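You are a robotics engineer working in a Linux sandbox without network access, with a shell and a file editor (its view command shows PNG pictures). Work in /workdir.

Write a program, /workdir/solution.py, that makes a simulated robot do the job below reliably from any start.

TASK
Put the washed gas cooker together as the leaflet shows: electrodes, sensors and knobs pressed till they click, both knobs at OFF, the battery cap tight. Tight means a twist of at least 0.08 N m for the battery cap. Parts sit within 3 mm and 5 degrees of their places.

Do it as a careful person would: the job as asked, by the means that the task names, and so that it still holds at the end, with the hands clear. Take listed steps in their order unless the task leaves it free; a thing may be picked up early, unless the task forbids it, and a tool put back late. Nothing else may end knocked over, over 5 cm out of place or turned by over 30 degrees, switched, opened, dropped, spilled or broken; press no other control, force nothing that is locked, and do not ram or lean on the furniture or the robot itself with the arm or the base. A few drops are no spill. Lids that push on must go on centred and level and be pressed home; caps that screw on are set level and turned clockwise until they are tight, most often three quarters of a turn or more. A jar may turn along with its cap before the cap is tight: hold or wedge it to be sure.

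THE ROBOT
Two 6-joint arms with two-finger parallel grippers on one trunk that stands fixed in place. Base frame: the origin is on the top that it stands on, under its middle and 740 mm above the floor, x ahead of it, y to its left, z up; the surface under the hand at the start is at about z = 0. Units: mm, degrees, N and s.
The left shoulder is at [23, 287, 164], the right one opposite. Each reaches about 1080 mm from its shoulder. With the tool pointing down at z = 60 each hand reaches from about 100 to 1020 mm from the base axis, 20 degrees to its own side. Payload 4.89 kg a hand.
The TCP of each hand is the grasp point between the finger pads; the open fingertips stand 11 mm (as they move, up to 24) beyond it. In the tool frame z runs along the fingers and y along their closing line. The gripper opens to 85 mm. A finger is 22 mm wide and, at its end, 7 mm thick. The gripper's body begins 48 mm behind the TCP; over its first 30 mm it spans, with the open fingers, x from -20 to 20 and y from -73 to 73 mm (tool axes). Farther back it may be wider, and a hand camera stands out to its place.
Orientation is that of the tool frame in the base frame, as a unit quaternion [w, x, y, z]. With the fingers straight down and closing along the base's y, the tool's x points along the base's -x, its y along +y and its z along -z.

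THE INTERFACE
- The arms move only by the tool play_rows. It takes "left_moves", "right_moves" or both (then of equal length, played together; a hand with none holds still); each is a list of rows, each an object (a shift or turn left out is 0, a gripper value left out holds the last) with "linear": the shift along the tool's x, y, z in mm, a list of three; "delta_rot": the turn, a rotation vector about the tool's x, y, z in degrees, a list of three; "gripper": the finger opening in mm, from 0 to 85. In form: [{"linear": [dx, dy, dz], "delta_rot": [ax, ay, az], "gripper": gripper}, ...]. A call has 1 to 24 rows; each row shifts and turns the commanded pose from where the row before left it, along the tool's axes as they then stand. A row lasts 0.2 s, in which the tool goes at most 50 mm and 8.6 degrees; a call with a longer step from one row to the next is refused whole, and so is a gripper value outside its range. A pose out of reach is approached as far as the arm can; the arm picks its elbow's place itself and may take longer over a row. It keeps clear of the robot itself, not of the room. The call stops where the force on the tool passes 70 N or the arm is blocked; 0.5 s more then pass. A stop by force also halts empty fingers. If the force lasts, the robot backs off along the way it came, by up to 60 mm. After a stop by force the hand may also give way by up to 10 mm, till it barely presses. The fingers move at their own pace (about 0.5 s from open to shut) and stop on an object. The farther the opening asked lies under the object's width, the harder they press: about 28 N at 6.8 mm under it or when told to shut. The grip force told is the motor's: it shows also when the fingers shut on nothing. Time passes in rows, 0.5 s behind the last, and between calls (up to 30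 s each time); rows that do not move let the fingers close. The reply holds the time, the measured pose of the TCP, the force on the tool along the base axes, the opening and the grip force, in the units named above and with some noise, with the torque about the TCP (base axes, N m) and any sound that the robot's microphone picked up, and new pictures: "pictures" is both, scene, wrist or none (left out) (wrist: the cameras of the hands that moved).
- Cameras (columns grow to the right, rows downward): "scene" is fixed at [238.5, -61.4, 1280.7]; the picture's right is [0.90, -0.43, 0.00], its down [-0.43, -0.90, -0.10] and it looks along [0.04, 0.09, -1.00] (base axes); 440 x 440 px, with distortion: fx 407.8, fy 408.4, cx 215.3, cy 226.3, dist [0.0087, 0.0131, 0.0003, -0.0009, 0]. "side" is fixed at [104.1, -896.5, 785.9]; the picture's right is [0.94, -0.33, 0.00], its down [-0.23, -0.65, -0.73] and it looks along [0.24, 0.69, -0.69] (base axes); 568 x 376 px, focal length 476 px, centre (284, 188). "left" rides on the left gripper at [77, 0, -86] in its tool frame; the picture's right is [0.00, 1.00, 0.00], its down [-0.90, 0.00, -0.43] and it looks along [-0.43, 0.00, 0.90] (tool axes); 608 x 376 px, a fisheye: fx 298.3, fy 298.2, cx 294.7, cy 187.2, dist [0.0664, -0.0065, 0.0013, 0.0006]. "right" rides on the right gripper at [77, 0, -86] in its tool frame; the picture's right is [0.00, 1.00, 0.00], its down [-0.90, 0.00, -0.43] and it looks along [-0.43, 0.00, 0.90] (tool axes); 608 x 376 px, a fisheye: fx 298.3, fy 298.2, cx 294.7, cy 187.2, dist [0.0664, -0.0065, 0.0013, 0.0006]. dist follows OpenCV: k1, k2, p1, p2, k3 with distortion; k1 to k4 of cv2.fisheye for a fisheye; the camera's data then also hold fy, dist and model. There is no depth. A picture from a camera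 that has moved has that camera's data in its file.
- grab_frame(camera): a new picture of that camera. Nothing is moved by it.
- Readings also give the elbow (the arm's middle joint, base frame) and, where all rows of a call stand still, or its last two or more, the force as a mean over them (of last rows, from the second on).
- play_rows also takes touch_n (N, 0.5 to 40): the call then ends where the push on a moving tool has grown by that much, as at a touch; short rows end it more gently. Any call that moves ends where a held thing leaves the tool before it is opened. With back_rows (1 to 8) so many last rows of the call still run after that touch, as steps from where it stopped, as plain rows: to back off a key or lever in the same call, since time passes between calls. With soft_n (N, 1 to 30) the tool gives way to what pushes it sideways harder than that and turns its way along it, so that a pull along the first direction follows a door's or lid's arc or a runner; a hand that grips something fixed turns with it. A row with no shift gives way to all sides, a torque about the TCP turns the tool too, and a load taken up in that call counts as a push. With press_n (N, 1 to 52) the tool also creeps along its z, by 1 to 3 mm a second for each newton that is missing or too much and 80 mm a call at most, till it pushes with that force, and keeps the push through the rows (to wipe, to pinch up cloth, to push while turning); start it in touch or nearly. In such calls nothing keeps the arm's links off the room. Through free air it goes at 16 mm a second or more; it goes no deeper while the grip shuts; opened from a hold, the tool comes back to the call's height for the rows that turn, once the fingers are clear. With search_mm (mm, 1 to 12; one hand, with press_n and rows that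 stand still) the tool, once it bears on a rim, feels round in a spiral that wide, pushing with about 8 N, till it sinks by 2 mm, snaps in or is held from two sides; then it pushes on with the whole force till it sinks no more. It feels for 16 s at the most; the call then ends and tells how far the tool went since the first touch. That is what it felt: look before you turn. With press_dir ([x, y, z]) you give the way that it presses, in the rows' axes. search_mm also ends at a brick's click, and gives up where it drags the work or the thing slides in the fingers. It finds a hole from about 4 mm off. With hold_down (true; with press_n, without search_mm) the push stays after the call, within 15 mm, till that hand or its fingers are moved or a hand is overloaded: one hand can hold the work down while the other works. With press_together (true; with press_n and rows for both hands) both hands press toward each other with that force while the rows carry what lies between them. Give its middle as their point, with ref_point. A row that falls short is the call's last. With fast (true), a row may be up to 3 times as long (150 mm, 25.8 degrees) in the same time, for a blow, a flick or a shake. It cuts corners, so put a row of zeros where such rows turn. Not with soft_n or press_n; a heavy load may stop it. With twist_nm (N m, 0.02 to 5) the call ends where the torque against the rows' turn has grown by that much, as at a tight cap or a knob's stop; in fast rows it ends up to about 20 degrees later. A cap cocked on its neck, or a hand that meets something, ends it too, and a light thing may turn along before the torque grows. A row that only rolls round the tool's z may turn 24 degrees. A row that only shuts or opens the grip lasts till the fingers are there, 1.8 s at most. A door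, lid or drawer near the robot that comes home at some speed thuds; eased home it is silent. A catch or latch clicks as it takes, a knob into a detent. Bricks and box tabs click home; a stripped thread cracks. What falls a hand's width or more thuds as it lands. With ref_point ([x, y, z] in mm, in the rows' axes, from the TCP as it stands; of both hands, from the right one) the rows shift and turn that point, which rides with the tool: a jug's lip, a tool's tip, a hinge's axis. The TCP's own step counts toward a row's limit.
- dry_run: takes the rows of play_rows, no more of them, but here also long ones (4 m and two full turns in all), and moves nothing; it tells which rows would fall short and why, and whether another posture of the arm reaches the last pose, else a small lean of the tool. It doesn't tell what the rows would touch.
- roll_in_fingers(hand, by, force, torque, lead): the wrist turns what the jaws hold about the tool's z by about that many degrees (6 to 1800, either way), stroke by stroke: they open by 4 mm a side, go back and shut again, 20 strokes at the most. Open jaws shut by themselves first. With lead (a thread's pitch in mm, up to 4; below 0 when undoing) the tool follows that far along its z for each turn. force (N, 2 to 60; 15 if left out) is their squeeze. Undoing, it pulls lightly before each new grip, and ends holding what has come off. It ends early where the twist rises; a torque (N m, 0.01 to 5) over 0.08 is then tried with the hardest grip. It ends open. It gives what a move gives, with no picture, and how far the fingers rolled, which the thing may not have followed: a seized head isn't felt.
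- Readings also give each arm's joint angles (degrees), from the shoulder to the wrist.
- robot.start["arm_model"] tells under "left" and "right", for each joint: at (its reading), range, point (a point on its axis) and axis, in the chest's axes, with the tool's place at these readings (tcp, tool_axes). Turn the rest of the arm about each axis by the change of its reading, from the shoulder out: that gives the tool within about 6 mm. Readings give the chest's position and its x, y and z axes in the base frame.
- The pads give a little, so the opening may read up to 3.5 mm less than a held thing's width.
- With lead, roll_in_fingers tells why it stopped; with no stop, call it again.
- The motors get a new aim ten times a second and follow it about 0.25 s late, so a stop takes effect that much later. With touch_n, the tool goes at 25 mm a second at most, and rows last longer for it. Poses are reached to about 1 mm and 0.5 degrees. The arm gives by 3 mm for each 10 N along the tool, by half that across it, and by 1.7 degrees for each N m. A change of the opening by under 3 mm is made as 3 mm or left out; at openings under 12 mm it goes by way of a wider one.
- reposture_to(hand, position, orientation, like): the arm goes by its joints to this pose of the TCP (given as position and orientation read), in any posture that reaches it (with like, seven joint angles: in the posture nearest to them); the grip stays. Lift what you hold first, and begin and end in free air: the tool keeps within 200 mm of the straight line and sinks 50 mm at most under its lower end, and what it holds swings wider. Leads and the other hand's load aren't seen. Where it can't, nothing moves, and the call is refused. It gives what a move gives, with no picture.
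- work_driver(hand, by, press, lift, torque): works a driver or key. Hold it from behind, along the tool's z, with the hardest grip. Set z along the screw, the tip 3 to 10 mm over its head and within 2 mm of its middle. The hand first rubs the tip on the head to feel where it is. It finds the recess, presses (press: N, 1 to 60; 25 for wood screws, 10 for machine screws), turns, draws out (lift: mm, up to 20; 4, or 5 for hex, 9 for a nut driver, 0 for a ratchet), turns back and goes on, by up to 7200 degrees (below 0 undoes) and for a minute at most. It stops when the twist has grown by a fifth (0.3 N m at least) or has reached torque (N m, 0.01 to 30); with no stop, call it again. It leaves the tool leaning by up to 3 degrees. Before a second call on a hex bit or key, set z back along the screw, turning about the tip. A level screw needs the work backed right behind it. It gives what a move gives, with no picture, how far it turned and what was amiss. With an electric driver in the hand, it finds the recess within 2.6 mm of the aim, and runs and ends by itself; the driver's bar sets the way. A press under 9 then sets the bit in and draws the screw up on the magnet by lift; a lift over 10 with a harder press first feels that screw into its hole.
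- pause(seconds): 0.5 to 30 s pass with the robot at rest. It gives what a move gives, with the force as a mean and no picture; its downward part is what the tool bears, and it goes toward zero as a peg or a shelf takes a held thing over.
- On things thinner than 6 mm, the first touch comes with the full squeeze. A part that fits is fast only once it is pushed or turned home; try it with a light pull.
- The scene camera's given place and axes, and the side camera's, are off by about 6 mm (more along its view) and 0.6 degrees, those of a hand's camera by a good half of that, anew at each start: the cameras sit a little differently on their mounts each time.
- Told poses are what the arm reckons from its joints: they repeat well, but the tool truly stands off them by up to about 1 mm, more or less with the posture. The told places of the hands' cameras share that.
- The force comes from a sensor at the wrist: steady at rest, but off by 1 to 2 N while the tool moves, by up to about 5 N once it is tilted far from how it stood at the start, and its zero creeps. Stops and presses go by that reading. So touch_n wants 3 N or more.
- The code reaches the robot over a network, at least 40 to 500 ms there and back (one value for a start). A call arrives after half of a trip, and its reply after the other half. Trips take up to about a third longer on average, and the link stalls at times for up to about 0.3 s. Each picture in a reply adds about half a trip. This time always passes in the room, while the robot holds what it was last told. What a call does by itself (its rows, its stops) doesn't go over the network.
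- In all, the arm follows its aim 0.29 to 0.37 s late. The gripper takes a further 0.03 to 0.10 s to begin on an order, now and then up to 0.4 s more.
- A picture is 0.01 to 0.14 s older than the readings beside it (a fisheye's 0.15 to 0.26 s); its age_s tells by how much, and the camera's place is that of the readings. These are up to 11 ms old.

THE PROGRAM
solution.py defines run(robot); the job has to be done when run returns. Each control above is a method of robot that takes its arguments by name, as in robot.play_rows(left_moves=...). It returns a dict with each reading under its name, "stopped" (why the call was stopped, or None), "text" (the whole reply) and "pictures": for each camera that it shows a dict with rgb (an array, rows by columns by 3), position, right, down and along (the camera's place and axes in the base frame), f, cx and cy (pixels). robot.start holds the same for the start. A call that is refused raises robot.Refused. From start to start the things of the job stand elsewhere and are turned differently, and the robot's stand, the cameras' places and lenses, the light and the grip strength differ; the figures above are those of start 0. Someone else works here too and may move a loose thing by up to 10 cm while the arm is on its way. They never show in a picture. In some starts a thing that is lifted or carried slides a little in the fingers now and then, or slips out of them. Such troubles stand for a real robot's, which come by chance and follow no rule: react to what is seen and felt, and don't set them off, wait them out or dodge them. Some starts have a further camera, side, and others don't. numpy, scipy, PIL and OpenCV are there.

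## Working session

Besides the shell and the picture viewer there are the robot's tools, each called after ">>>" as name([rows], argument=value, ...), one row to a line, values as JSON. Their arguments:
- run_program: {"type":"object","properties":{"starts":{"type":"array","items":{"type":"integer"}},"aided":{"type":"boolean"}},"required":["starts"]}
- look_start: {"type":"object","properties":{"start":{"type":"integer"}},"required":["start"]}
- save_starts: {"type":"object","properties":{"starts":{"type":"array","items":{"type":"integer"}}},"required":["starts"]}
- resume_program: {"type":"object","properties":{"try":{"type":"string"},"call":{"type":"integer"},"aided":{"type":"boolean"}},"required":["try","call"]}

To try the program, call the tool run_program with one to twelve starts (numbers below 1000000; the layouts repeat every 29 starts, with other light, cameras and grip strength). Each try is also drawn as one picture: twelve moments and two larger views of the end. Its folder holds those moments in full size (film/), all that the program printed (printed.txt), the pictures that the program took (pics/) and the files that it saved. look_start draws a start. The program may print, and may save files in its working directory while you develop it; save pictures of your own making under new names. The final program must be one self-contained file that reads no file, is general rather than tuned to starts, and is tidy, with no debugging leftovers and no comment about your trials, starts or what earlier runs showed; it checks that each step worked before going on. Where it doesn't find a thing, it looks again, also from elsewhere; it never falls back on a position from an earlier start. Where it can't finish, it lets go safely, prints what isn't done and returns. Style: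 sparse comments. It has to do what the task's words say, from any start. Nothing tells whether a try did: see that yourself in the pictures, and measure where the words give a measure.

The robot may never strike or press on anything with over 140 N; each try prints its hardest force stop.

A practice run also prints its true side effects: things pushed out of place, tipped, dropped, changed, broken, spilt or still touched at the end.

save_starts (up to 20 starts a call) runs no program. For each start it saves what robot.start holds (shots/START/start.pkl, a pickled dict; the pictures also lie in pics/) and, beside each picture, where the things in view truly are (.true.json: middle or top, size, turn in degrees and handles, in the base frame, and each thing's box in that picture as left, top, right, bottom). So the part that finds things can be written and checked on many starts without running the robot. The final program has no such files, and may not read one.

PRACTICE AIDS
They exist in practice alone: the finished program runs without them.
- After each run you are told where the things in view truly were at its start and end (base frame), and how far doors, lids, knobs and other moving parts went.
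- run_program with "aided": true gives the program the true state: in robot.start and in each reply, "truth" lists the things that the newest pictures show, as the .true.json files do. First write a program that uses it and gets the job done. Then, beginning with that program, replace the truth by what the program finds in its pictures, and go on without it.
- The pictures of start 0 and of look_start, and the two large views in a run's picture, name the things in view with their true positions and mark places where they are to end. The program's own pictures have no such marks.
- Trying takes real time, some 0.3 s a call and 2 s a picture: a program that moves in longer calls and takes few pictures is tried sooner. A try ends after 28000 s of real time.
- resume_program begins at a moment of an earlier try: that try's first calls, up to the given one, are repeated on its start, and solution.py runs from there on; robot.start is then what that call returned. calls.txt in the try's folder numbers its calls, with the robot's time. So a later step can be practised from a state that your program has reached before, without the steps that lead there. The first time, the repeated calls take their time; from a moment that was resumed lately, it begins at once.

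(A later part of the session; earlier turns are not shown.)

```bash
cd /workdir && cat src/d_parts.py src/e_find.py
```

```text
# ---------------------------------------------------------------- the cooker and its parts
# The cooker's frame lies in the middle of its plate, x to the rear, y to the left.

def tube(bore, radius, height):
    return Shape((bore, 0), (radius, 0), (radius, height), (bore, height))


def facing(yaw, lean=0.0, roll=0.0):
    """A hand that points down. Its camera trails the heading yaw; a positive lean lifts the camera."""
    return turn(Z, yaw) @ turn(X, roll) @ turn(Y, lean) @ DOWN


@dataclass
class Hold:
    """A way to grip a part: the tool's pose in the part's frame.

    The hand comes along its fingers from back mm away. Shutting may shift the part: the tool then has the pose shut."""
    pose: np.ndarray
    width: float
    opening: float
    cost: float = 0
    shut: np.ndarray = None
    back: float = 0

    @property
    def carrying(self):
        return replace(self, pose=self.pose if self.shut is None else self.shut,
                       opening=min(self.opening, self.width + 13, self.width * 2.5))

    def turned(self, T, cost=0):
        return replace(self, pose=T @ self.pose, shut=T @ self.carrying.pose, cost=self.cost + cost)


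@dataclass(eq=False)
class Kind:
    """A round part. The fingers reach down its widest wall to the height reach; entry is the depth of its seat."""
    name: str
    colour: str
    shape: Shape
    reach: float
    entry: float
    push: float = 6
    turns = np.arange(0, 360, 15)
    look_back = 55
    drop = 0
    round = True

    @property
    def clicks(self):
        return self.push >= 20

    @property
    def thickness(self):
        """What lies between the fingers."""
        return 2 * self.shape.radius if self.shape.bore < 30 else 5

    @property
    def wall(self):
        """The heights between which the part is widest."""
        heights = self.shape.profile[self.shape.profile[:, 0] > self.shape.radius - 1.5, 1]
        return heights.min(), heights.max()

    @property
    def reversal(self):
        """Turns the part upside down about the middle of its widest wall."""
        return shift(z=sum(self.wall)) @ turn(X, 180)

    def edges(self, eye):
        return self.shape.edges(eye)

    def outline(self, eye):
        edges = self.edges(eye)
        return edges[edges[:, 2] > 0.45 * self.shape.height] if eye[2] > 2 * norm(eye[:2]) else edges

    def skin(self, eye):
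        """Points on the surface that show the part's colour."""
        p = self.shape.profile
        if abs(eye[2]) < 0.4 * norm(eye[:2]):
            return compass(heading_of(eye) + np.arange(-35, 36, 5)) * self.shape.radius + Z * np.mean(self.wall)
        areas = (p[:, 0] ** 2 - np.roll(p[:, 0], -1) ** 2) * np.sign(eye[2])
        return circle(*(p + np.roll(p, -1, 0))[areas.argmax()] / 2, count=24)[:, :3]

    def patches(self, eye, lying):
        return [(self.colour, self.skin(eye))]

    def corners(self):
        return self.shape.corners

    def surface(self):
        return self.shape.surface

    def hull(self):
        r, h = self.shape.radius, self.shape.height
        return np.vstack([circle(r, z, count=int(max(6, r / 2)))[:, :3] for z in (0, h)])

    def pieces(self):
        """Convex pieces that together cover the part."""
        if self.shape.bore < 30:
            return [self.hull()]
        return [np.vstack([compass([a, a + 22.5]) * r + z * Z for r, z in self.shape.profile])
                for a in np.arange(0, 360, 22.5)]

    def bears(self, T, xy):
        return norm(xy - T[:2, 3]) < self.shape.radius

    def posts(self, T):
        """The part as obstacles."""
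        if tilt_of(T) < 4:
            return self.upright_posts(T)
        return [(x, y, 0, 3, z) for x, y, z in apply(T, self.corners())]

    def upright_posts(self, T):
        return self.shape.posts(T[:3, 3])

    def laid(self, T):
        """The part in the attitude T with its middle over the origin and its lowest point at z = 0."""
        x, y, _ = apply(T, Z * self.shape.height / 2)
        return shift(-x, -y, -apply(T, self.corners())[:, 2].min()) @ T

    def restings(self):
        return [shift()]

    def tumblings(self):
        """Attitudes that stand for all in which the part may lie after a fall, by their tilt."""
        return {tilt: [self.laid(turn(Z, yaw) @ turn(Y, -tilt)) for yaw in np.arange(count) * 360 / count]
                for tilt, count in ((0, 1), (14, 6), (28, 10), (45, 12), (66, 16), (90, 16))}

    def alikes(self, T):
        """The poses that have much the same outline, the likeliest first."""
        return [T, T @ self.reversal]

    def across(self, reach, lean, room=13):
        width = 2 * self.shape.radius
        corner = np.sign(lean) * np.interp(abs(lean), (0, 12, 22, 42, 55), (0, 3, 7, 7, 9))
        drop = (11 - abs(corner)) * np.sin(np.radians(abs(lean)))
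        pose = shift(z=reach + drop) @ facing(0, lean) @ shift(x=corner, z=-fingertip(width))
        return Hold(pose, width, min(width + room, 85), abs(lean) / 4)

    def holds(self, thing):
        """Grips that serve to fit the part. The wrist can turn the battery cap only if the hand is upright."""
        leans = () if self is BATTERY_CAP else (12, 22, 32, 42, -12, -22, -32)
        return [self.across(self.reach, 0)] + [self.across(self.reach, lean).turned(shift(), 12 * (self is KNOB))
                                               for lean in leans]

    def shifting_holds(self, thing, rng=None):
        """Grips that only lift the part out of a tight place, or turn it over."""
        low, high = self.wall
        holds = [self.across(reach, lean, room).turned(shift(), cost + (13 - room) / 2)
                 for reach, cost in ((low + 1.2, 0), (max(high - 9, low + 2.5), 3), (high - 3.5, 9))
                 for lean in (0, 22, -22, 42, -42, 60, -52) for room in (13, 6)]
        return [hold.turned(self.reversal) for hold in holds] if thing.overturned else holds


class SpillRing(Kind):
    """Too wide for the jaws; it hangs level when the pads lie flat on its sloping wall."""
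    look_back = 85
    drop = 4.5

    @property
    def reversal(self):
        return shift(z=self.shape.height) @ turn(X, 180)

    def pinch(self, roll, depth):
        """A hand that rolls less than the wall slopes gets deeper; the ring then swings until its wall lies flat."""
        width = 5 + (41 - roll) / 5.5
        pose = shift(y=-self.shape.radius, z=14.2) @ facing(0, roll=roll) @ shift(y=width / 2 - 0.7, z=depth - fingertip(5))
        shut = shift(y=1.35 - self.shape.radius, z=14.2) @ facing(0, roll=41) @ shift(z=depth - fingertip(5))
        return [Hold(pose @ T, 5, width + 7.5, cost, shut @ T) for T, cost in ((shift(), 0), (turn(Z, 180), 1))]

    def holds(self, thing):
        return self.pinch(8, 12)

    def shifting_holds(self, thing, rng=None):
        middle = shift(y=-(self.shape.bore + 8.4), z=7.4)
        if thing.overturned:
            return [hold.turned(middle @ turn(X, 180) @ inverse(middle)) for hold in self.pinch(41, 7)]
        return self.holds(thing) + [hold.turned(shift(), cost) for roll, depth, cost in (
            (-5, 11, 4), (22, 10, 6), (8, 8.5, 12), (35, 7.5, 14)) for hold in self.pinch(roll, depth)]


class PanSupport(Kind):
    """A ring with four fins; it is gripped by one of them."""
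    turns = np.arange(0, 360, 90)
    look_back = 120
    round = False

    def edges(self, eye):
        edges = [self.shape.edges(eye - 10.5 * Z) + np.r_[10.5 * Z, 0, 0, 0]]
        for yaw in self.turns:
            T = turn(Z, yaw)
            near = 2.55 * np.sign(apply(inverse(T), eye)[1])
            edges.append(moved(T, np.vstack([
                segment((31, -near, 58.3), (75, -near, 58.3)), segment((31, near, 46.8), (65, near, 46.8)),
                segment((30.5, -2, 58.3), (30.5, 2, 58.3), 1.3), segment((75.3, -2, 58.3), (75.3, 2, 58.3), 1.3)])))
        return np.vstack(edges)

    def skin(self, eye):
        return super().skin(eye) + 10.5 * Z

    def corners(self):
        fins = [compass(self.turns) * r + z * Z for r, z in [(72, 0), (75, 38)] + [(r, 58) for r in range(31, 76, 11)]]
        return np.vstack(fins + [super().corners() + 10.5 * Z])

    def surface(self):
        return self.corners()

    def hull(self):
        return np.vstack([circle(76, 10, count=32)[:, :3]] + [compass(self.turns) * 74 + z * Z for z in (0, 58)])

    def pieces(self):
        fin = [(x, y, z) for y in (-3, 3) for x, z in ((30, 46), (30, 59), (76, 59), (76, 46))]
        leg = list(itertools.product((65, 76), (-3, 3), (0, 59)))
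        return ([piece + 10.5 * Z for piece in super().pieces()]
                + [apply(turn(Z, yaw), piece) for yaw in self.turns for piece in (fin, leg)])

    def upright_posts(self, T):
        fins = apply(T, [out * r for out in compass(self.turns) for r in range(33, 76, 8)])
        return [(*T[:2, 3], 67, 76, T[2, 3] + 18)] + [(x, y, 0, 4.5, z + 59) for x, y, z in fins]

    def restings(self):
        return [turn(Z, yaw) for yaw in range(0, 90, 6)]

    def alikes(self, T):
        return [T @ turn(Z, yaw) for yaw in range(0, 90, 10)]

    def holds(self, thing):
        return [Hold(shift(x=-43, z=self.reach) @ facing(yaw, lean) @ shift(z=-fingertip(5)), 5, 20, cost)
                for yaw, lean, cost in ((0, 0, 0), (180, 0, 2), (0, 20, 5), (0, -20, 5), (180, 20, 6), (180, -20, 6))]

    def shifting_holds(self, thing, rng=None):
        return self.holds(thing) + [Hold(shift(x=-60, z=47) @ facing(yaw, lean) @ shift(z=-fingertip(5)), 5, 20, 9)
                                    for yaw in (0, 180) for lean in (0, 45, -45)]


class Rod(Kind):
    """A slim part. Lying (x up), it is gripped with a leaning hand, so that it can be stood up."""

    def skin(self, eye, heights=(17, 20, 23, 26)):
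        spots = compass(heading_of(eye) + np.array([-25, 0, 25])) * self.shape.radius
        return np.vstack([spots + Z * z for z in heights])

    def patches(self, eye, lying):
        top = circle(self.shape.radius * 0.7, self.shape.profile[:, 1][-4], count=12)[:, :3]
        flank = [(self.colour, self.skin(eye))] * int(eye[2] < 5 * norm(eye[:2]))
        return flank + [('white' if self is BATTERY else self.colour, top)] * int(eye[2] > 2 * norm(eye[:2]))

    def posts(self, T):
        if tilt_of(T) < 20:
            return self.upright_posts(T)
        spots = apply(T, np.outer(np.linspace(0.1, 0.9, 6) * self.shape.height, Z))
        return [(x, y, 0, self.shape.radius, z + self.shape.radius) for x, y, z in spots]

    def restings(self):
        return [self.laid(turn(Z, yaw) @ LYING) for yaw in range(0, 360, 15)] + [shift()] * (self is BATTERY)

    def tumblings(self):
        return {tilt: [self.laid(turn(Z, yaw) @ turn(Y, tilt - 90) @ LYING) for yaw in np.arange(count) * 360 / count]
                for tilt, count in ((0, 1), (42, 12), (68, 24), (90, 24))}

    def alikes(self, T):
        return super().alikes(T) if tilt_of(T) > 25 else [T]

    def holds(self, thing):
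        if not thing.lying:
            return super().holds(thing)
        r, holds = self.shape.radius, []
        for lean in (30, 25, 36, 42, 20):
            along = self.reach + min(1.8 * r / np.tan(np.radians(lean)), 19.5)
            pose = shift(0.5 - r, 0, along) @ inverse(LYING) @ facing(180, -lean) @ shift(x=-11, z=-fingertip(2 * r))
            holds.append(Hold(pose, 2 * r, 2 * r + 9, abs(lean - 30) / 3))
        return holds

    def lying_hold(self, yaw, lean, aside, room=9):
        """A grip whose closing line is turned by yaw from across the part. The part lies aside of the pads' middle."""
        r, length, askew = self.shape.radius, self.shape.height, abs(wrap(yaw, 180))
        (cos, sin, _), (upright, slanted, _) = compass([askew, lean])
        width = 2 * r if askew <= 45 else length * sin
        opening = max(2 * r, min(length, 22 / max(cos, 0.1)) * sin + 2 * r * cos * (askew < 70)) + room
        depth = (r - 0.5 - 11 * abs(slanted) + aside * slanted) / upright
        pose, shut = (shift(z=length * (0.56 if askew < 45 else 0.5)) @ inverse(LYING) @ facing(a, lean)
                      @ shift(x=aside, z=depth - fingertip(width))
                      for a in (yaw, yaw - wrap(yaw, 180) * (askew <= 45)))
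        cost = np.interp(askew, (0, 30, 45, 60, 75, 90), (0, 3, 12, 14, 6, 5)) + abs(lean) / 5 + (9 - room)
        return Hold(pose, width, opening, cost + abs(aside - 7 * np.sign(lean)) / 2, shut)

    def shifting_holds(self, thing, rng=None):
        """A lying part may be lifted across its width, by its ends, or askew. With rng, the grips are drawn at
        random from all that would do."""
        if not thing.lying:
            return super().shifting_holds(thing)
        askew = [(0, 0), (0, 5), (15, 7), (30, 7), (42, 7), (55, 7)]
        across = askew + [(0, 12), (15, 0), (30, 12)]
        by_ends = [(0, 0), (0, 4.5), (0, 8), (10, 5), (10, -2), (25, 7), (42, 8), (55, 8)]
        styles = {0: across, 15: askew, 30: askew, 45: askew[:4], 60: askew[:2], 75: askew[:2], 90: by_ends}
        grips = [(yaw, *style) for yaw in range(0, 360, 15) for lean, aside in styles[abs(wrap(yaw, 180))]
                 for style in {(lean, aside), (-lean, -aside)}]
        if rng:
            yaws = np.r_[rng.uniform(0, 360, 1500), rng.normal(90, 5, 400), rng.normal(270, 5, 400)]
            drawn = np.column_stack([yaws, rng.normal(0, 16, len(yaws)), rng.uniform(-14, 14, len(yaws))])
            grips = [(*grip, 5.5) for grip in drawn if self.grasps(*grip)]
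        holds = [self.lying_hold(*grip) for grip in grips]
        return holds + [hold.turned(shift(x=self.shape.radius - 2), 10) for hold in holds if thing.perched]

    def grasps(self, yaw, lean, aside):
        """Whether both pads would meet the lying part."""
        askew = abs(wrap(yaw, 180))
        swing = np.cos(np.radians(askew)) * self.shape.height / 2 * (askew > 45)
        lift = 11 * abs(np.sin(np.radians(lean))) - (aside - swing * np.sign(lean)) * np.sin(np.radians(lean))
        return abs(aside) + swing < (14 - askew / 6 if askew <= 45 else 10) and lift < self.shape.radius - 1.5


class Battery(Rod):
    """Blue, with a white band at its plus end, which belongs on top."""

    def edges(self, eye):
        band = circle(self.shape.radius, 34)
        return np.vstack([super().edges(eye), band[np.sum(band[:, :2] * (eye - band[:, :3])[:, :2], 1) > norm(eye)]])

    def patches(self, eye, lying):
        if lying:
            return [('bright blue', self.skin(eye, (6, 13, 20, 27))), ('white', self.skin(eye, (39, 42, 45)))]
        return super().patches(eye, lying)


class Rack(Kind):
    round = False

    def restings(self):
        return [turn(Z, yaw) for yaw in range(-90, 90, 3)]

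    def bears(self, T, xy):
        return np.all(np.abs((xy - T[:2, 3]) @ T[:2, :2]) < (18, 90), -1)

    def skin(self, eye):
        return np.array([(x, y, 17.8) for x in (-11, 11) for y in range(-80, 81, 20)])

    def hull(self):
        return np.array(list(itertools.product((-18, 18), range(-90, 91, 45), (0, 17.8))))
< truncated lines 341-368 >
...ck', 'wood', tube(0, 18, 18), 0, 0)
RACK_HOLES = (-72, -36, 36, 72)


class Burner:
    def __init__(self, size, y, grown):
        self.centre = np.array([40, y, 0])
        g = grown
        self.disc = Shape((0, 0), (38.8 + g, 0), (38.8 + g, 5.1), (10, 6), (10, 15), (8.4, 17), (0, 17))
        self.sockets = [self.centre + compass(a) * (31.45 + g) for a in (-45, 45)]
        self.cups = self.centre + compass([0, 90, 180, 270]) * 72
        self.stem = np.array([-83, y, 0])
        self.spill_ring = SpillRing(f'{size} spill ring', 'navy', Shape(
            (40.25 + g, 1), (46 + g, 0), (55.9 + g, 14.2), (53.5 + g, 14.2)), 0, 42)
        collar = [(21, 14.7), (20.8, 20.2), (18.2, 20.4), (18.2, 15), (10.9, 15)] if g else [
            (13.5, 14.5), (13.4, 19.8), (11.2, 20)]
        self.head = Kind(f'{size} burner head', 'grey', Shape(
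            (10.9, 0), (21.9 + g, 0), (21.9 + g, 14.6), *collar), 3, 12)
        self.flame_ring = Kind(f'{size} flame ring', 'brass', Shape(
            (14.4 + g, 0), (22 + g, 0), (22 + g, 11.5), (15.3 + g, 11)), 2, 7)
        self.cap = Kind(f'{size} burner cap', 'black', Shape(
            (0, 0), (13 + g, 0), (13 + g, 6.5), (22 + g, 6.5), (22 + g, 14), (0, 14)), 7.5, 8)


BURNERS = [Burner('large', 103, 7.05), Burner('small', -103, 0)]
PLATE = np.array([(130, 209.7, 0), (-130, 209.7, 0), (-130, -209.7, 0), (130, -209.7, 0)])
PLATE_HEIGHT = 61.5
PLATE_RIM = np.vstack([segment(a, b, 6) for a, b in zip(PLATE, np.roll(PLATE, 1, 0))])
BODY = np.vstack([PLATE_RIM[:, :3], PLATE_RIM[:, :3] - PLATE_HEIGHT * Z])
SOCKET, CUP, BATTERY_TUBE = tube(2.6, 5.8, 15.4), tube(6.2, 8.2, 6.6), tube(7.7, 10, 8.1)
STEM = Shape((0, 0), (8.35, 0), (8.35, 6.2), (3, 8), (3, 23.5), (0, 23.5))
FITTINGS = [(BATTERY_TUBE, np.array([-83, 0, 0]))] + [
    fitting for b in BURNERS for fitting in [(b.disc, b.centre), (STEM, b.stem)]
    + [(SOCKET, p) for p in b.sockets] + [(CUP, p) for p in b.cups]]


def cooker_edges(eye):
    return np.vstack([PLATE_RIM] + [circle(3, 0, (-116.3, b.centre[1])) for b in BURNERS]
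                     + [shape.edges(eye - p) + np.r_[p, 0, 0, 0] for shape, p in FITTINGS])


@dataclass(eq=False)
class Seat:
    """Where a part belongs, in the cooker's frame."""
    kind: Kind
    pose: np.ndarray
    thing: object = None


def seats():
    """All places, in the leaflet's order."""
    out = [Seat(kind, frame(b.sockets[i] + 6.5 * Z)) for i, kind in enumerate((SENSOR, ELECTRODE)) for b in BURNERS]
    for name, z in (('spill_ring', 0), ('head', 6), ('flame_ring', 20.6), ('cap', 25.6)):
        out += [Seat(getattr(b, name), frame(b.centre + z * Z)) for b in BURNERS]
    out += [Seat(PAN_SUPPORT, frame(b.centre)) for b in BURNERS]
    out += [Seat(BEZEL, frame(b.stem)) for b in BURNERS] + [Seat(BATTERY, shift(-83, 0, -29.5))]
    return out + [Seat(KNOB, frame(b.stem + 9.6 * Z, 180 * Z)) for b in BURNERS] + [Seat(BATTERY_CAP, shift(-83, 0, 0))]


@dataclass(eq=False)
class Thing:
    kind: Kind
    pose: np.ndarray
    score: float = 1
    seated: bool = False
    doubted: bool = False
    fast: bool = False
    pushed: bool = False

    @property
    def lying(self):
        return isinstance(self.kind, Rod) and 25 < tilt_of(self.pose) < 155

    @property
    def overturned(self):
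        return not self.lying and tilt_of(self.pose) > 112

    @property
    def perched(self):
        """Whether it rests askew or on something else."""
        if self.lying:
            return self.middle[2] > self.kind.shape.radius + 3
        return tilt_of(self.pose) > 7

    @property
    def middle(self):
        return apply(self.pose, Z * self.kind.shape.height / 2)

    def beside(self, other):
        return norm((other.middle - self.middle)[:2]) < 9 + min(self.kind.shape.radius, other.kind.shape.radius) / 3

    def sits_at(self, goal):
        D = inverse(goal) @ self.pose
        turned = abs(wrap(heading_of(D[:3, 0]), 90 if self.kind is PAN_SUPPORT else 360))
        if turned > 5 and self.kind in (PAN_SUPPORT, KNOB):
            return False
        aside = inverse(goal)[:3] @ np.r_[self.middle, 1] - Z * self.kind.shape.height / 2
        return norm(aside[:2]) < 2.7 and abs(aside[2]) < 3 and tilt_of(D) < (9 if self.kind in PINS else 4.5)

    def edges(self, eye):
        """A slim part that stands in the rack shows only what is above it."""
        edges = self.kind.edges(eye)
        racked = isinstance(self.kind, Rod) and not self.lying and 2 < self.pose[2, 3] < 12
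        return edges[edges[:, 2] + self.pose[2, 3] > 17.5] if racked else edges

    def turned(self):
        """The poses that look alike, or nearly."""
        return [self.pose] if self.lying else [self.pose @ turn(Z, a) for a in self.kind.turns]


# ---------------------------------------------------------------- finding things

class Chart:
    """A patch of the table as a grid: rows along x, columns along y."""

    def __init__(self, low, high, pitch):
        self.pitch = pitch
        axes = (np.arange(a, b, pitch).astype(np.float32) for a, b in zip(low, high))
        self.xy = np.stack(np.meshgrid(*axes, indexing='ij'), -1)

    def points(self, z, window=np.s_[:, :]):
        return np.insert(self.xy[window], 2, z, -1)

    def picture(self, view, z, window=np.s_[:, :]):
        """What a view shows on a level plane, and where it is not hidden."""
        uv = view.project(self.points(z, window))
        return sample(view.rgb, uv), cv2.erode(sample(view.free, uv), np.ones((5, 5), np.uint8))

    def stamp(self, points, values, size):
        """A correlation kernel that holds the values at the points."""
        half = int(size / self.pitch) + 2
        kernel = np.zeros((2 * half + 1, 2 * half + 1), np.float32)
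        np.add.at(kernel, tuple((points[:, :2] / self.pitch + half).round().astype(int).T), values)
        return kernel


def correlate(image, kernel):
    return cv2.filter2D(image.astype(np.float32), -1, kernel, borderType=cv2.BORDER_CONSTANT)


def slopes(image, blur):
    image = cv2.GaussianBlur(image, (0, 0), blur)
    return np.stack([cv2.Sobel(image, cv2.CV_32F, 0, 1), cv2.Sobel(image, cv2.CV_32F, 1, 0)]) / 8


def find_cooker(views, low, high, pitch):
    """Seeks the pale plate with its two burner discs; gives its pose."""
    chart = Chart(np.array(low) - 230, np.array(high) + 230, pitch)
    outline = np.vstack([segment(a, b, 3) for a, b in zip(PLATE, np.roll(PLATE, -1, 0))])
    rims = np.vstack([circle(b.disc.radius, 0, b.centre[:2]) for b in BURNERS])
    inward, warmer, seen = 0, 0, 0
    for view in views:
        rgb, free = chart.picture(view, PLATE_HEIGHT)
        pale, warm = slopes(np.log(rgb[..., 2] + 10), 1.2), slopes(hue_of(rgb).sum(-1), 1.2)
        inward, warmer = (total + free * g / (norm(g, 0) + soft)
                          for total, g, soft in ((inward, pale, 0.03), (warmer, warm, 0.015)))
        seen = seen + free
    inward, warmer = (total / np.maximum(seen, 1) ** 0.5 for total in (inward, warmer))
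    best, edge = (-1, None), int(230 / pitch)
    for yaw in np.arange(-16, 16.1, 2):
        score = 0
        for field, edges, sign in ((inward, outline, 1), (warmer, outline, -1), (warmer, rims, -1)):
            edges = moved(turn(Z, yaw), edges)
            normals = sign * np.cross(Z, edges[:, 3:]) / len(edges) / 3
            score = score + sum(correlate(field[i], chart.stamp(edges, normals[:, i], 250)) for i in (0, 1))
        score = score[edge:-edge, edge:-edge]
        if score.max() > best[0]:
            spot = chart.xy[edge:-edge, edge:-edge].reshape(-1, 2)[score.argmax()]
            best = score.max(), upright(*spot, PLATE_HEIGHT, yaw)
    return best[1]


def sharpness(eye, points):
    return np.interp(norm(points - eye), (120, 330, 440), (3, 1, 0))


class Search:
    """Seeks parts in a patch of the table, in several views at once."""
    BORDER = 50

    def __init__(self, views, low, high, planes=PLANES):
        self.views, self.planes = views, planes
        self.charts = {pitch: Chart(low, high, pitch) for pitch in (1, 2)}
        self.fields = {}

    def field(self, z, pitch):
        """Edge directions on a level plane, as cosine and sine of the doubled angle; off-plane edges fade."""
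        if (z, pitch) not in self.fields:
            chart = self.charts[pitch]
            total = np.zeros((3, *chart.xy.shape[:2]), np.float32)
            for view in self.views:
                first, last = ((view.eye[:2] + d - chart.xy[0, 0]) // pitch for d in (-310, 310))
                window = tuple(slice(int(max(a, 0)), int(max(b, 0))) for a, b in zip(first, last))
                if chart.xy[window].size:
                    rgb, free = chart.picture(view, z, window)
                    tones = np.dstack([np.log(rgb.mean(-1) + 10), hue_of(rgb) * np.float32(2)])
                    a, b = slopes(tones, 0.8)
                    strength = (a * a + b * b).sum(-1) + 0.05 ** 2
                    weight = free * sharpness(view.eye, chart.points(z, window))
                    total[:, *window] += weight * np.stack([(a * a - b * b).sum(-1), (2 * a * b).sum(-1), strength]) / strength
            self.fields[z, pitch] = [np.pad(part / (total[2] + 0.15), self.BORDER) for part in total[:2]]
        return self.fields[z, pitch]

    def match(self, kind, T, pitch):
        """How well the outline of a part in the attitude T meets the edges, all over the chart."""
        edges = moved(T, kind.outline(apply(inverse(T), 1e4 * Z)))
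        a, b = edges[:, 3], edges[:, 4]
        weights = np.column_stack([b * b - a * a, -2 * a * b]) / (a * a + b * b).sum()
        levels = self.planes[np.abs(edges[:, 2:3] - self.planes).argmin(1)]
        rows, columns = self.charts[pitch].xy.shape[:2]
        score = np.zeros((rows, columns), np.float32)
        for (i, j), z, pair in zip((edges[:, :2] / pitch + self.BORDER).round().astype(int), levels, weights):
            for field, weight in zip(self.field(z, pitch), pair):
                cv2.scaleAdd(field[i:i + rows, j:j + columns], weight, score, score)
        return score

    def candidates(self, kind, restings, allowed, count):
        """The poses at which a part, resting in one of the given ways, matches best. allowed maps xy to a mask, or
        to one for each resting."""
        pitch = 1 if kind.shape.radius < 10 else 2
        xy = self.charts[pitch].xy
        best, which = np.zeros(xy.shape[:2], np.float32), np.zeros(xy.shape[:2], int)
        for index, (T, mask) in enumerate(zip(restings, np.broadcast_to(allowed(xy), (len(restings), *best.shape)))):
            score = self.match(kind, T, pitch) * mask if mask.any() else 0
            which[score > best] = index
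            best = np.maximum(score, best)
        poses = []
        while len(poses) < count and best.any():
            i, j = map(int, np.unravel_index(best.argmax(), best.shape))
            poses.append(shift(*xy[i, j]) @ restings[which[i, j]])
            cv2.circle(best, (j, i), int(np.clip(kind.shape.radius, 12, 20) / pitch), 0, -1)
        return poses


def tone_of(view, points):
    points = points[view.shows(points)]
    if len(points) < 4:
        return np.full(3, np.nan)
    rgb = sample(view.rgb, view.project(points))
    return np.median(np.column_stack([hue_of(rgb), np.log(rgb.mean(1) + 10)]), 0)


def colour_match(kind, T, view):
    """How well a part's colours suit its kind, taken against the wood round it or else the table's usual tone."""
    middle = apply(T, Z * kind.shape.height / 2)
    floor = PLATE_HEIGHT * (middle[2] > PLATE_HEIGHT)
    grounds = [tone_of(view, circle(max(kind.shape.radius, 12) + 10, floor, middle[:2], 32)[:, :3])]
    if view.wood is not None:
        grounds += [view.wood, np.r_[view.wood[:2], grounds[0][2] - 0.3]]
    misfits = [(tone_of(view, apply(T, points)) - grounds - COLOURS[colour][0]) / COLOURS[colour][1]
               for colour, points in kind.patches(apply(inverse(T), view.eye), 50 < tilt_of(T) < 130)]
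    return np.nan_to_num(np.exp(-0.75 * np.mean(np.square(misfits), (0, 2)))).max()


def stem_contrast(view, T):
    """How much the end of a lying pin's stem stands out. Its other end is shorter, and would leave this spot bare."""
    def across(heights):
        spots = np.array([[(0, y, z) for y in np.arange(-6, 6.1, 0.75)] for z in heights])
        rgb = sample(view.rgb, view.project(apply(T, spots))).mean(0)
        tones = np.column_stack([3 * hue_of(rgb), np.log(rgb.mean(1) + 10)])
        return tones - np.linspace(tones[:3].mean(0), tones[-3:].mean(0), len(tones))

    stem, beyond = across((1, 1.8, 2.6, 3.4)), across((-3, -2.2, -1.4))
    return min(norm(stem)[6:11].mean(), norm((stem - beyond)[7:10].mean(0)))


def best_views(thing, views, count, least=0.4, share=0.3):
    probes = apply(thing.pose, thing.kind.hull())
    worth = [sharpness(v.eye, thing.middle) * max(v.shows(probes).mean() - least, 0) for v in views]
    return [views[i] for i in np.argsort(worth)[::-1][:count] if worth[i] > share * max(worth)]


def judge(thing, views, spans=(4, 3, 2, 1.5)):
    """Fits a resting part to the best views of it; gives the pose and a score, or no score if none shows it."""
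    kind, T, views = thing.kind, thing.pose, best_views(thing, views, 3)
    if not views:
        return T, None
    middle, results = shift(*thing.middle), []
    for start in [T, T @ kind.reversal] if thing.lying else [T]:
        def pose_of(x):
            return middle @ upright(x[0], x[1], 0, x[2]) @ inverse(middle) @ start

        x, met, _ = fit(views, thing.edges, pose_of, np.zeros(3),
                        (3, 3, 8 if thing.lying or not kind.round else 0.001), spans)
        colours = [colour_match(kind, pose_of(x), view) for view in views]
        score = met * ((max(colours) + np.mean(colours)) / 2) ** 0.5
        stem = np.mean([stem_contrast(view, pose_of(x)) for view in views]) if kind in PINS else 0
        results.append((score + stem, pose_of(x), score))
    judge.last = [r[0] for r in results], met, colours  #D
    return max(results, key=lambda result: result[0])[1:]


def line_up_knob(view, T):
    """Turns a knob's pose so that its x lies along the white line; also tells how well the line was seen."""
    guesses = [T @ turn(Z, angle) @ shift(9, aside, 24) for angle in range(0, 360, 3) for aside in range(-3, 4)]
    spots = np.array([(x, y, 0) for x in range(-6, 7, 2) for y in (-3.2, -1.1, 1.1, 3.2)])
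    rgb = sample(view.rgb, view.project(np.array([apply(guess, spots) for guess in guesses])))
    light = np.log(rgb.mean(-1) + 10).reshape(len(guesses), -1, 4)
    middle = guesses[np.minimum(light[..., 1] - light[..., 0], light[..., 2] - light[..., 3]).sum(1).argmax()]
    sides = np.vstack([segment((-6.5, y, 0), (6.5, y, 0), 0.5) for y in (-2, 2)])
    middle, met, seen = refine([view], lambda eye: sides, middle, (0, 2, 3, 0, 0, 30), (4, 3, 2, 1.5, 1.5, 1.5))
    return T @ turn(Z, heading_of((inverse(T) @ middle)[:3, 0])), met * seen
```

```bash
cd /workdir && cat src/f_hand.py src/g_bench.py
```

```text
# ---------------------------------------------------------------- driving a hand

PARKED = np.array([-22., -22, 55, 33, 90, 0])


class Hand:
    """One arm with its gripper and camera. Rows are relative to the commanded pose, aim; wake is where the hand
    was just before its last stop."""

    def __init__(self, robot, side, readings):
        self.robot, self.side, self.readings = robot, side, readings
        self.arm = Arm(robot.start['arm_model'][side], np.array(robot.start['chest position']))
        self.aim = self.wake = self.first_pose = self.pose
        self.lever = -apply(inverse(View(robot.start['pictures'][side]).told), self.pose[:3, 3])
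        self.mount, self.calibrated = np.zeros(6), False
        self.held = self.in_hand = self.other = None
        self.clicked = self.declined = False

    def read(self, name):
        return self.readings[f'{self.side}_{name}']

    @property
    def pose(self):
        T = frame(self.read('position'))
        T[:3, :3] = Rotation.from_quat(np.roll(self.read('orientation'), -1)).as_matrix()
        return T

    @property
    def joints(self):
        return np.delete(self.read('joint angles'), 2)

    @property
    def parked(self):
        return np.abs(self.joints - PARKED).max() < 3

    @property
    def width(self):
        return self.read('width')

    @property
    def force(self):
        return np.array(self.read('contact_force'))

    @property
    def load(self):
        points = apply(self.in_hand, self.held.kind.hull()) if self.held else np.zeros((0, 3))
        return np.column_stack([points, np.zeros(len(points))])

    @property
    def lost(self):
        """Whether the fingers have shut further than the held thing would let them."""
        return self.width < 0.55 * min(self.held.kind.thickness, 30)

    def check_grip(self):
        if self.lost:
            raise Trouble('it slipped out of the fingers')

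    def carry(self, thing, in_hand=None):
        self.held, self.in_hand = thing, in_hand

    def balls(self, q=None):
        groups = self.arm.balls(self.joints if q is None else q, hand_balls(self.width))
        balls = np.vstack([g[0] for g in groups] + [self.arm.column])
        return balls[balls[:, 3] > 8]

    def note(self, reply):
        self.clicked |= any(sound in reply.get('heard', '') for sound in ('snap', 'click'))
        self.readings.update({k: v for k, v in reply.items() if k.startswith(('left_', 'right_'))})
        return reply

    def play(self, poses=(), rest=0, grip=None, **options):
        """Plays rows through the poses, then rests for some rows. It ends early at a stop."""
        poses, self.declined = list(poses), False
        poses += [poses[-1] if poses else self.aim] * rest
        for i in range(0, len(poses), 24):
            stations = [self.aim] + poses[i:i + 24]
            steps = [inverse(A) @ B for A, B in zip(stations, stations[1:])]
            rows = [{'linear': D[:3, 3].round(4).tolist(), 'delta_rot': rotvec_of(D).round(4).tolist()} for D in steps]
            if grip is not None:
                rows[0]['gripper'] = float(np.clip(grip, 0, 85))
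            given = {k: v for k, v in options.items() if k != 'pictures' or i + 24 >= len(poses)}
            reply = self.note(self.robot.play_rows(**{f'{self.side}_moves': rows}, **given))
            far, turned = gap(stations[-1], self.pose)
            if reply['stopped'] or far > 6 or turned > 4:
                self.aim = self.pose
                nearest = np.argmin([sum(gap(T, self.aim)) for T in stations])
                self.wake, ahead = stations[max(nearest - 2, 0)], self.arm.joints(stations[nearest:nearest + 2][-1])
                self.declined = any('out of reach' in key for key in reply)
                if self.declined and ahead is not None:
                    self.arm.barred = np.vstack([self.arm.barred, ahead])
                break
            self.aim = self.wake = stations[-1]
        return reply

    def settle(self):
        """In free air the commanded pose is where the hand is, but for a little scatter."""
        far, turned = gap(self.aim, self.pose)
        self.aim = between(self.aim, self.pose, 0.3 if far < 1.3 else 0.9, 0.2 if turned < 0.8 else 0.9)

    def grip(self, width):
        return self.play(rest=1, grip=width)

    def press(self, force, **options):
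        """Presses straight down."""
        reply = self.play(rest=8, press_n=force, press_dir=(-self.aim[2, :3]).tolist(), **options)
        self.aim = self.pose
        return reply

    def roll(self, **options):
        reply = self.note(self.robot.roll_in_fingers(hand=self.side, force=15, **options))
        self.aim = self.pose
        return reply

    def straight(self, goal, step=20, **options):
        reply = self.play(line(self.aim, goal, step), **options)
        if not reply['stopped'] and gap(goal, self.pose)[0] < 6:
            self.settle()
        return reply

    def exactly(self, goal, within=0.6, step=20):
        """Goes straight to a pose in free air, and once more if the hand came to rest beside it."""
        self.straight(goal, step, rest=1)
        for _ in range(3):
            far, turned = norm((self.pose - goal)[:2, 3]), gap(goal, self.pose)[1]
            if far < within and turned < 0.8:
                break
            self.play([shift(z=2.5) @ goal, goal], rest=1)
            self.settle()

    def follow(self, stations, goal, **options):
        """Goes along a joint-space path that ends at the pose goal, easing in and out."""
        dense = [self.arm.tool(q) for q in joint_path(stations, 0.4)[1:-1]] + [goal]
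        gaps = np.array([gap(A, B) for A, B in zip([self.aim] + dense, dense)])
        used = np.cumsum(np.max(gaps / [44, 7.6], 1))
        marks = np.r_[0.4, np.linspace(1.1, used[-1] - 1.1, int(max(used[-1] - 2.2, 0) + 2)), used[-1] - 0.4]
        marks = np.sort(marks[(marks > 0) & (marks < used[-1])])
        poses = [self.aim]
        for T in [dense[i] for i in np.searchsorted(used, marks)] + [goal]:
            poses += line(poses[-1], T, 49, 8.4)
        reply = self.play(poses[1:], **options)
        far, turned = gap(goal, self.pose)
        if far < 6 and turned < 4:
            self.settle()
        return reply

    def view(self, reply=None):
        if not reply or self.side not in reply['pictures']:
            reply = self.play(rest=2, pictures='wrist')
        view = View(reply['pictures'][self.side], self.pose)
        view.told[:3, 3] = view.tool[:3, 3] + view.told[:3, :3] @ self.lever  # so that camera and fingers agree
        view.remount(self.mount)
        view.hide_fingers(self.width)
        near, far, _ = self.arm.balls(self.joints, hand_balls(self.width))
        view.hide_robot(np.vstack([near[0], far[0, :6], self.arm.column, self.other.balls()]))
        return view


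# ---------------------------------------------------------------- the table and getting about on it

class Bench:
    """What is known of the table, and the arms that move over it."""

    def __init__(self, robot):
        readings = dict(robot.start)
        self.robot = robot
        self.hands = left, right = [Hand(robot, side, readings) for side in ('left', 'right')]
        left.other, right.other = right, left
        self.cooker = None
        self.things = []
        self.seats = seats()
        self.span = [-565, 628]
        self.rng = np.random.default_rng(0)

    @property
    def loose(self):
        return [t for t in self.things if not t.seated and all(t is not hand.held for hand in self.hands)]

    @property
    def ready_hands(self):
        return [hand for hand in self.hands if hand.calibrated]

    def missing(self):
        kinds = [RACK] + [seat.kind for seat in self.seats]
        for thing in self.things:
            kinds.remove(thing.kind)
        return kinds

    def add(self, thing):
        """The hands keep to the stretch of the table that the parts take up; beyond it are wall and clutter."""
        self.things.append(thing)
        y, reach = thing.middle[1] - self.cooker[1, 3], thing.kind.shape.radius + 12
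        self.span = [min(self.span[0], y - reach), max(self.span[1], y + reach)]

    def move_cooker(self, C):
        for thing in self.things:
            if self.over_cooker(thing.middle):
                thing.pose = C @ inverse(self.cooker) @ thing.pose
        self.cooker = C

    def uncovered(self, view, hand, C):
        """The view without what the hand holds and what is fitted to the cooker, if that stands at C."""
        parts = [(seat.kind, C @ seat.pose) for seat in self.seats if seat.thing]
        parts += [(hand.held.kind, view.tool @ hand.in_hand)] if hand.held else []
        return view.without(*[apply(T, piece) for kind, T in parts for piece in kind.pieces()])

    def on_plate(self, points):
        """The x and y of points in the cooker's frame."""
        C = self.cooker.astype(np.float32)
        return (points[..., :2] - C[:2, 3]) @ C[:2, :2]

    def over_cooker(self, points, margin=0):
        return np.all(np.abs(self.on_plate(points)) < PLATE[0, :2] + margin, -1)

    def posts(self, without=None):
        return np.array([post for shape, p in FITTINGS for post in shape.posts(apply(self.cooker, p))]
                        + [post for t in self.things if t is not without for post in t.kind.posts(t.pose)] + [MAST_FOOT])

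    def body(self):
        return block(self.cooker, self.cooker[2, 3], (X, PLATE[0]), (Y, PLATE[0]), (-X, PLATE[2]), (-Y, PLATE[2]))

    def room(self, hand, without=None, other_parked=False, floor=0):
        x, y = self.cooker[:2, 3]
        blocks = [self.body(),
                  block(shift(x + 158, y), 290, ((-0.88, 0, 0.47), 0 * X), (Y, 235 * Y), (-Y, -235 * Y)),
                  block(shift(x + 385), 2000, (-X, 0 * X)),
                  block(shift(y=max(y + self.span[1], 525)), 2000, (-Y, 0 * Y)),
                  block(shift(y=y + self.span[0]), 140, (Y, 0 * Y), (-X, 200 * X))]
        other = hand.other.balls(PARKED if other_parked else None)
        return Room(self.posts(without), blocks, np.vstack([other + [0, 0, 0, 22], MAST]), floor)

    def reachable(self, hand, poses):
        """The poses that the hand can take with room to spare, open or as it is, and their joint angles."""
        pairs = [(T, q) for T, q in zip(poses, map(hand.arm.joints, poses)) if q is not None]
        if not pairs:
            return []
        balls = np.vstack([hand_balls(85), hand_balls(hand.width)[4:], hand.load])
        room = self.room(hand, hand.held, other_parked=True)
        clear = arm_clearance(hand.arm, np.array([q for _, q in pairs]), balls, room)
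        return list(itertools.compress(pairs, clear > 20))

    def travel(self, hand, goal, grip=None, look=False):
        """Goes to a pose by a way that keeps well above the table."""
        q, room = hand.arm.joints(goal), self.room(hand, hand.held, floor=40)
        balls = np.vstack([hand_balls(max(hand.width, grip or 0)), hand.load])
        stations = None if q is None else plan_path(
            hand.arm, hand.joints, q, lambda Q: arm_clearance(hand.arm, Q, balls, room), self.rng)
        if stations is None:
            if q is not None and hand.pose[2, 3] < 200:
                hand.straight(hand.aim @ shift(z=-15), 5, touch_n=6)
            raise Trouble(f'the {hand.side} arm finds no way')
        reply = hand.follow(stations, goal, grip=grip, **(dict(rest=2, pictures='wrist') if look else {}))
        if norm(hand.force) > 12:
            hand.straight(hand.wake, 8)
        elif not reply['stopped'] and 6 < gap(goal, hand.pose)[0] < 15:
            reply = hand.straight(goal, rest=2)
        if gap(goal, hand.pose)[0] > 8:
            raise Trouble(f'the {hand.side} arm was stopped on its way')
        return hand.view(reply) if look else None

    def park(self, hand):
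        if not hand.parked:
            self.travel(hand, hand.arm.tool(PARKED))
```

```bash
cd /workdir && sed -n 335,372p src/d_parts.py; cat src/h_scout.py
```

```text
    def skin(self, eye):
        return np.array([(x, y, 17.8) for x in (-11, 11) for y in range(-80, 81, 20)])

    def hull(self):
        return np.array(list(itertools.product((-18, 18), range(-90, 91, 45), (0, 17.8))))

    def edges(self, eye):
        corners = [(18, 90, 17.8), (-18, 90, 17.8), (-18, -90, 17.8), (18, -90, 17.8)]
        return np.vstack([segment(a, b, 5) for a, b in zip(corners, np.roll(corners, 1, 0))]
                         + [circle(2.5, 17.8, (0, y), 10) for y in RACK_HOLES])

    def upright_posts(self, T):
        return [(x, y, 0, 7, 18) for x, y, _ in apply(T, [(x, y, 0) for x in (-11.5, 0, 11.5)
                                                          for y in np.linspace(-84, 84, 21)])]


# Redness, yellowness and lightness against the table's wood: the usual values and their spread.
COLOURS = {'navy': ((-0.17, -0.39, -1.05), (0.06, 0.1, 0.35)), 'black': ((-0.1, -0.19, -0.8), (0.06, 0.08, 0.35)),
           'grey': ((-0.12, -0.21, 0.1), (0.06, 0.08, 0.4)), 'white': ((-0.1, -0.17, 0.3), (0.06, 0.08, 0.3)),
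           'brass': ((0.04, 0.26, 0), (0.09, 0.2, 0.45)), 'copper': ((0.26, 0.1, -0.25), (0.11, 0.13, 0.4)),
           'red': ((0.8, -0.1, -0.5), (0.35, 0.2, 0.5)), 'wood': ((0.08, 0.03, 0), (0.08, 0.1, 0.4)),
           'blue': ((-0.2, -0.3, -0.85), (0.17, 0.22, 0.35)), 'bright blue': ((-0.5, -0.5, -0.5), (0.2, 0.15, 0.4))}
PLANES = np.array([4, 8, 13, 18, 24, 50, 58, 66, 70, 75, 80, 85, 112, 120])
LYING = turn(Z, 180) @ turn(Y, -90)
PINS = SENSOR, ELECTRODE = [
    Rod(name, colour, Shape((0, 0), (2.1, 0), (2.1, 9), (4.4, 9), (4.4, 28), (tip, 28), (tip, 33), (0, 33)), 12.5, 9, 24)
    for name, colour, tip in (('flame sensor', 'copper', 1.8), ('spark electrode', 'white', 1.2))]
BATTERY = Battery('battery', 'blue', Shape((0, 0), (7, 0), (7, 48.7), (2.5, 48.7), (2.5, 50), (0, 50)), 40, 42)
BATTERY_CAP = Kind('battery cap', 'red', tube(0, 14.1, 23.8), 8, 11, 4)
BEZEL = Kind('knob bezel', 'grey', Shape((9, 0), (26.4, 0), (26.2, 7), (9, 8.1)), 1.2, 9)
KNOB = Kind('gas knob', 'black', Shape((0, 0), (19.1, 0), (17.7, 23.7), (0, 23.7)), 8, 15, 24)
PAN_SUPPORT = PanSupport('pan support', 'black', tube(67.6, 75.5, 7), 43, 8)
RACK = Rack('rack', 'wood', tube(0, 18, 18), 0, 0)
RACK_HOLES = (-72, -36, 36, 72)


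class Burner:


# ---------------------------------------------------------------- looking round

class Scout:
    """Finds the cooker and the parts with the hands' cameras."""
    FOUND, SURE = 0.3, 0.45

    def __init__(self, bench):
        self.bench = bench
        self.mistaken = []

    def get_bearings(self):
        bench, start = self.bench, self.bench.robot.start
        views = [hand.view(start) for hand in bench.hands]
        for name in {'scene', 'side'} & set(start['pictures']):
            views.append(View(start['pictures'][name]))
            views[-1].hide_robot(np.vstack([hand.balls() for hand in bench.hands]))
        bench.cooker = find_cooker(views, (300, -600), (620, 700), 4)
        cells, views = self.table_cells(), []
        wanted = np.ones(len(cells))
        for hand, least in zip(self.nearest_first(bench.hands, bench.cooker[:3, 3]), (18, 5)):
            bench.park(hand.other)
            self.calibrate(hand) or self.calibrate(hand, 30)
            if hand.calibrated:
                views += self.look_over(hand, cells, wanted, 225, least)
        if not bench.ready_hands:
            raise Trouble('the cooker is not to be seen')
        self.identify(views, cells)
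        for thing in bench.loose:
            if thing.score < self.SURE and thing in bench.things:
                bench.things.remove(thing)
                self.search(thing.middle, 50, views)
        if bench.missing():
            self.search()

    @staticmethod
    def nearest_first(hands, point):
        return sorted(hands, key=lambda hand: norm(hand.arm.base - point))

    def calibrate(self, hand, twist=0):
        """Looks at the cooker from three sides to learn its place and, the first time, how the hand's camera sits."""
        bench, views = self.bench, []
        middle = bench.cooker[:3, 3]
        toward = compass(heading_of(hand.arm.base - middle))
        for yaw in np.array([90, 0, -90]) + twist:
            poses = bench.reachable(hand, [shift(*(middle + toward * d)[:2], 225) @ facing(yaw + t)
                                           for d in range(20, 270, 60) for t in (0, 20, -20)])
            if poses:
                with suppress(Trouble):
                    views.append(bench.travel(hand, poses[0][0], look=True))
        if len(views) < 3:
            return False
        C = find_cooker(views, middle[:2] - 110, middle[:2] + 110, 2)
        views = [bench.uncovered(view, hand, C) for view in views]

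        def prepare(x):
            for view in views:
                view.remount(x[4:])

        loose = np.r_[5, 5, 0.4, 2, np.array([3, 3, 4, 0.4, 0.4, 0.4]) * (0.01 if hand.calibrated else 1)]
        x, met, seen = fit(views, cooker_edges, lambda x: C @ upright(*x[:4]), np.r_[np.zeros(4), hand.mount], loose,
                           (10, 8, 6, 4, 3, 2, 2, 1.5), prepare)
        print('calibrated', hand.side, np.round((C @ upright(*x[:4]))[:3, 3], 1), np.round(x[4:], 2), round(met, 2), round(seen, 2))  #D
        if met > 0.45:
            bench.move_cooker(C @ upright(*x[:4]))
            hand.mount, hand.calibrated = x[4:], True
        return met > 0.45

    def table_cells(self):
        bench = self.bench
        cells = Chart((10, -600), (780, 601), 25).points(5).reshape(-1, 3) + bench.cooker[1, 3] * Y
        local = bench.on_plate(cells)
        free = (np.abs(local[:, 1]) > 220) | (local[:, 0] < -140)
        for x, y, radius in [(*hand.arm.base[:2], 85) for hand in bench.hands] + [(0, 0, 50)]:
            free &= norm(cells[:, :2] - [x, y]) > radius
        return cells[free]

    def look_over(self, hand, cells, wanted, height, least):
        """Takes pictures as long as one shows enough of the cells that are still wanted."""
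        bench, views = self.bench, []
        low, high = cells.min(0) - bench.rng.uniform(0, 80, 3), cells.max(0) + 80
        options = bench.reachable(hand, [
            shift(x, y, height) @ facing(yaw) for x in np.arange(low[0], high[0], 80)
            for y in np.arange(low[1], high[1], 80) for yaw in range(0, 360, 45)])
        if not options or wanted.sum() < least:
            return views
        blank = View(bench.robot.start['pictures'][hand.side], hand.first_pose)
        blank.hide_fingers(85)
        covers = np.array([sharpness(blank.eye, spots).clip(0, 1) * blank.shows(spots) for spots in (
            apply(blank.tool @ inverse(T), cells) for T, _ in options)])
        while True:
            gains = covers @ wanted / (1 + np.abs(np.array([q for _, q in options]) - hand.joints).max(1) / 300)
            i = gains.argmax()
            if gains[i] < least:
                return views
            covers[i] = 0
            with suppress(Trouble):
                bench.park(hand.other)
                view = bench.travel(hand, options[i][0], 85, look=True)
                views.append(view)
                wanted *= 1 - 0.9 * sharpness(view.eye, cells).clip(0, 1) * self.of_table(view).shows(cells)

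    def of_table(self, view):
        return view.without(apply(self.bench.cooker, BODY))

    def wood_in(self, view):
        return tone_of(self.of_table(view), self.table_cells())

    def search(self, near=None, radius=150, earlier=()):
        """Looks afresh round a point, or over the whole table."""
        cells, views = self.table_cells(), list(earlier)
        if near is not None:
            cells = cells[norm(cells[:, :2] - near[:2]) < radius]
        wanted = np.ones(len(cells))
        if len(cells):
            for hand in sorted(self.bench.ready_hands, key=lambda hand: hand.parked):
                views += self.look_over(hand, cells, wanted, *((200, 5) if near is None else (170, 2)))
            self.identify(views, cells)

    def look_down_on(self, hand, point, T):
        """A picture from right above a point, taken with the hand as near to the pose T as may be."""
        options = self.bench.reachable(hand, [
            shift(*point + compass(yaw) * 60 + height * Z) @ facing(yaw, lean) for height in (65, 100, 140)
            for yaw in range(0, 360, 20) for lean in (0, -20)])
        if not options:
            return None
        costs = [np.abs(q - hand.arm.joints(T)).max() + 2 * P[2, 3] - 500 * (P[2, 2] < -0.99) for P, q in options]
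        return self.bench.travel(hand, options[np.argmin(costs)][0], look=True)

    def spot(self, thing, view):
        """Where a picture shows a lying part that may have rolled or turned a little; and how well."""
        kind, middle, view.wood = thing.kind, thing.middle, self.wood_in(view)
        restings = [shift(z=middle[2] - kind.shape.radius) @ T for T in kind.restings()[:24]]
        poses = Search([view], middle[:2] - 60, middle[:2] + 60).candidates(
            kind, restings, lambda xy: norm(xy - middle[:2]) < 12, 1)
        return max((judge(Thing(kind, T), [view]) for T in [thing.pose] + poses), key=lambda found: found[1] or 0)

    def vacant(self, xy):
        bench = self.bench
        local = bench.on_plate(xy)
        free = (np.abs(local[..., 1]) > PLATE[0, 1] + 2) | (local[..., 0] < -PLATE[0, 0] - 2)
        free &= np.abs(xy[..., 1] - bench.cooker[1, 3]) < 595
        for x, y, bore, radius, _ in [post for t in bench.loose for post in t.kind.posts(t.pose)]:
            window = np.ix_(np.abs(xy[:, 0, 0] - x) < radius, np.abs(xy[0, :, 1] - y) < radius)
            away = norm(xy[window] - [x, y])
            free[window] &= (away > radius) | (away < bore)
        return free

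    def racked(self, kind):
        """The poses in which a part may stand in the rack."""
        holes = [(0, 0, 4)] if kind is BATTERY else [(0, y, 9) for y in RACK_HOLES if kind in PINS]
        return [host.pose @ shift(*hole) for host in self.bench.loose if host.kind is RACK for hole in holes]

    def perches(self, kind, views):
        """Where a slim part may be if it is not on the table: in the rack, or lying on another part."""
        poses = self.racked(kind)
        for host in self.bench.loose:
            if kind in PINS and host.kind not in (*PINS, BATTERY, KNOB) and host.kind.shape.bore < 30:
                corners = apply(host.pose, host.kind.hull())
                search = Search(views, corners.min(0)[:2] - 30, corners.max(0)[:2] + 30)
                restings = [shift(z=corners[:, 2].max()) @ T for T in kind.restings()]
                poses += search.candidates(kind, restings, lambda xy: host.kind.bears(host.pose, xy), 2)
        return poses

    def identify(self, views, cells):
        """Forgets the things that have left their places, and seeks all that are missing."""
        bench, views = self.bench, [self.of_table(view) for view in views]
        low, high = cells.min(0)[:2] - 40, cells.max(0)[:2] + 40
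        for thing in bench.loose:
            if norm((cells - thing.middle)[:, :2]).min() < 30 and (judge(thing, views)[1] or 1) < 0.15:
                print('  gone', thing.kind.name, np.round(thing.middle), judge(thing, views)[1])  #D
                bench.things.remove(thing)
        self.seek([kind for kind in bench.missing() if not isinstance(kind, Rod)], views, Search(views, low, high))
        self.seek([kind for kind in bench.missing() if kind is BATTERY], views, Search(views, low, high))
        known = [apply(thing.pose, piece) for thing in bench.loose for piece in thing.kind.pieces()]
        self.seek([kind for kind in bench.missing() if kind in PINS], views,
                  Search([view.without(*known) for view in views], low, high))
        print('  missing', [k.name for k in bench.missing()], len(views))  #D

    def seek(self, wanted, views, search):
        """Shares the spots where something seems to be among the wanted kinds, so that they fit best in all."""
        sites = []
        for kind in dict.fromkeys(wanted):
            for T in search.candidates(kind, kind.restings(), self.vacant, 10 if kind in PINS else 6):
                self.note_site(sites, Thing(kind, T), search.views, 0.7 if kind is BATTERY and tilt_of(T) > 45 else 1)
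            for T in self.perches(kind, views) if isinstance(kind, Rod) else []:
                self.note_site(sites, Thing(kind, T), views, 0.9 if tilt_of(T) > 45 else 1.05)
        scores = np.array([[site[kind].score if kind in site else 0 for site in sites] for kind in wanted], ndmin=2)
        for i, j in zip(*linear_sum_assignment(scores, maximize=True)):
            if scores[i, j] > 0:
                self.bench.add(sites[j][wanted[i]])
                t = self.bench.things[-1]; print('  found', t.kind.name, np.round(t.middle), round(heading_of(t.pose[:3, 2 * t.lying])), round(t.score, 2))  #D

    def credit(self, thing):
        """A guess counts for less where the hand has gone for such a part in vain."""
        return 0.8 ** sum(other.kind is thing.kind and thing.beside(other) for other in self.mistaken)

    def note_site(self, sites, thing, views, trust):
        """A site holds, for each kind of part, the best guess at one spot."""
        thing.pose, score = judge(thing, views)
        thing.score = trust * (score or 0) * self.credit(thing)
        if thing.score > self.FOUND and not any(thing.beside(t) for t in self.bench.loose if isinstance(t.kind, Rod)):
            site = next((site for site in sites if any(map(thing.beside, site.values()))), None)
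            if site is None:
                sites.append({thing.kind: thing})
            elif thing.kind not in site or thing.score > site[thing.kind].score:
                site[thing.kind] = thing
```

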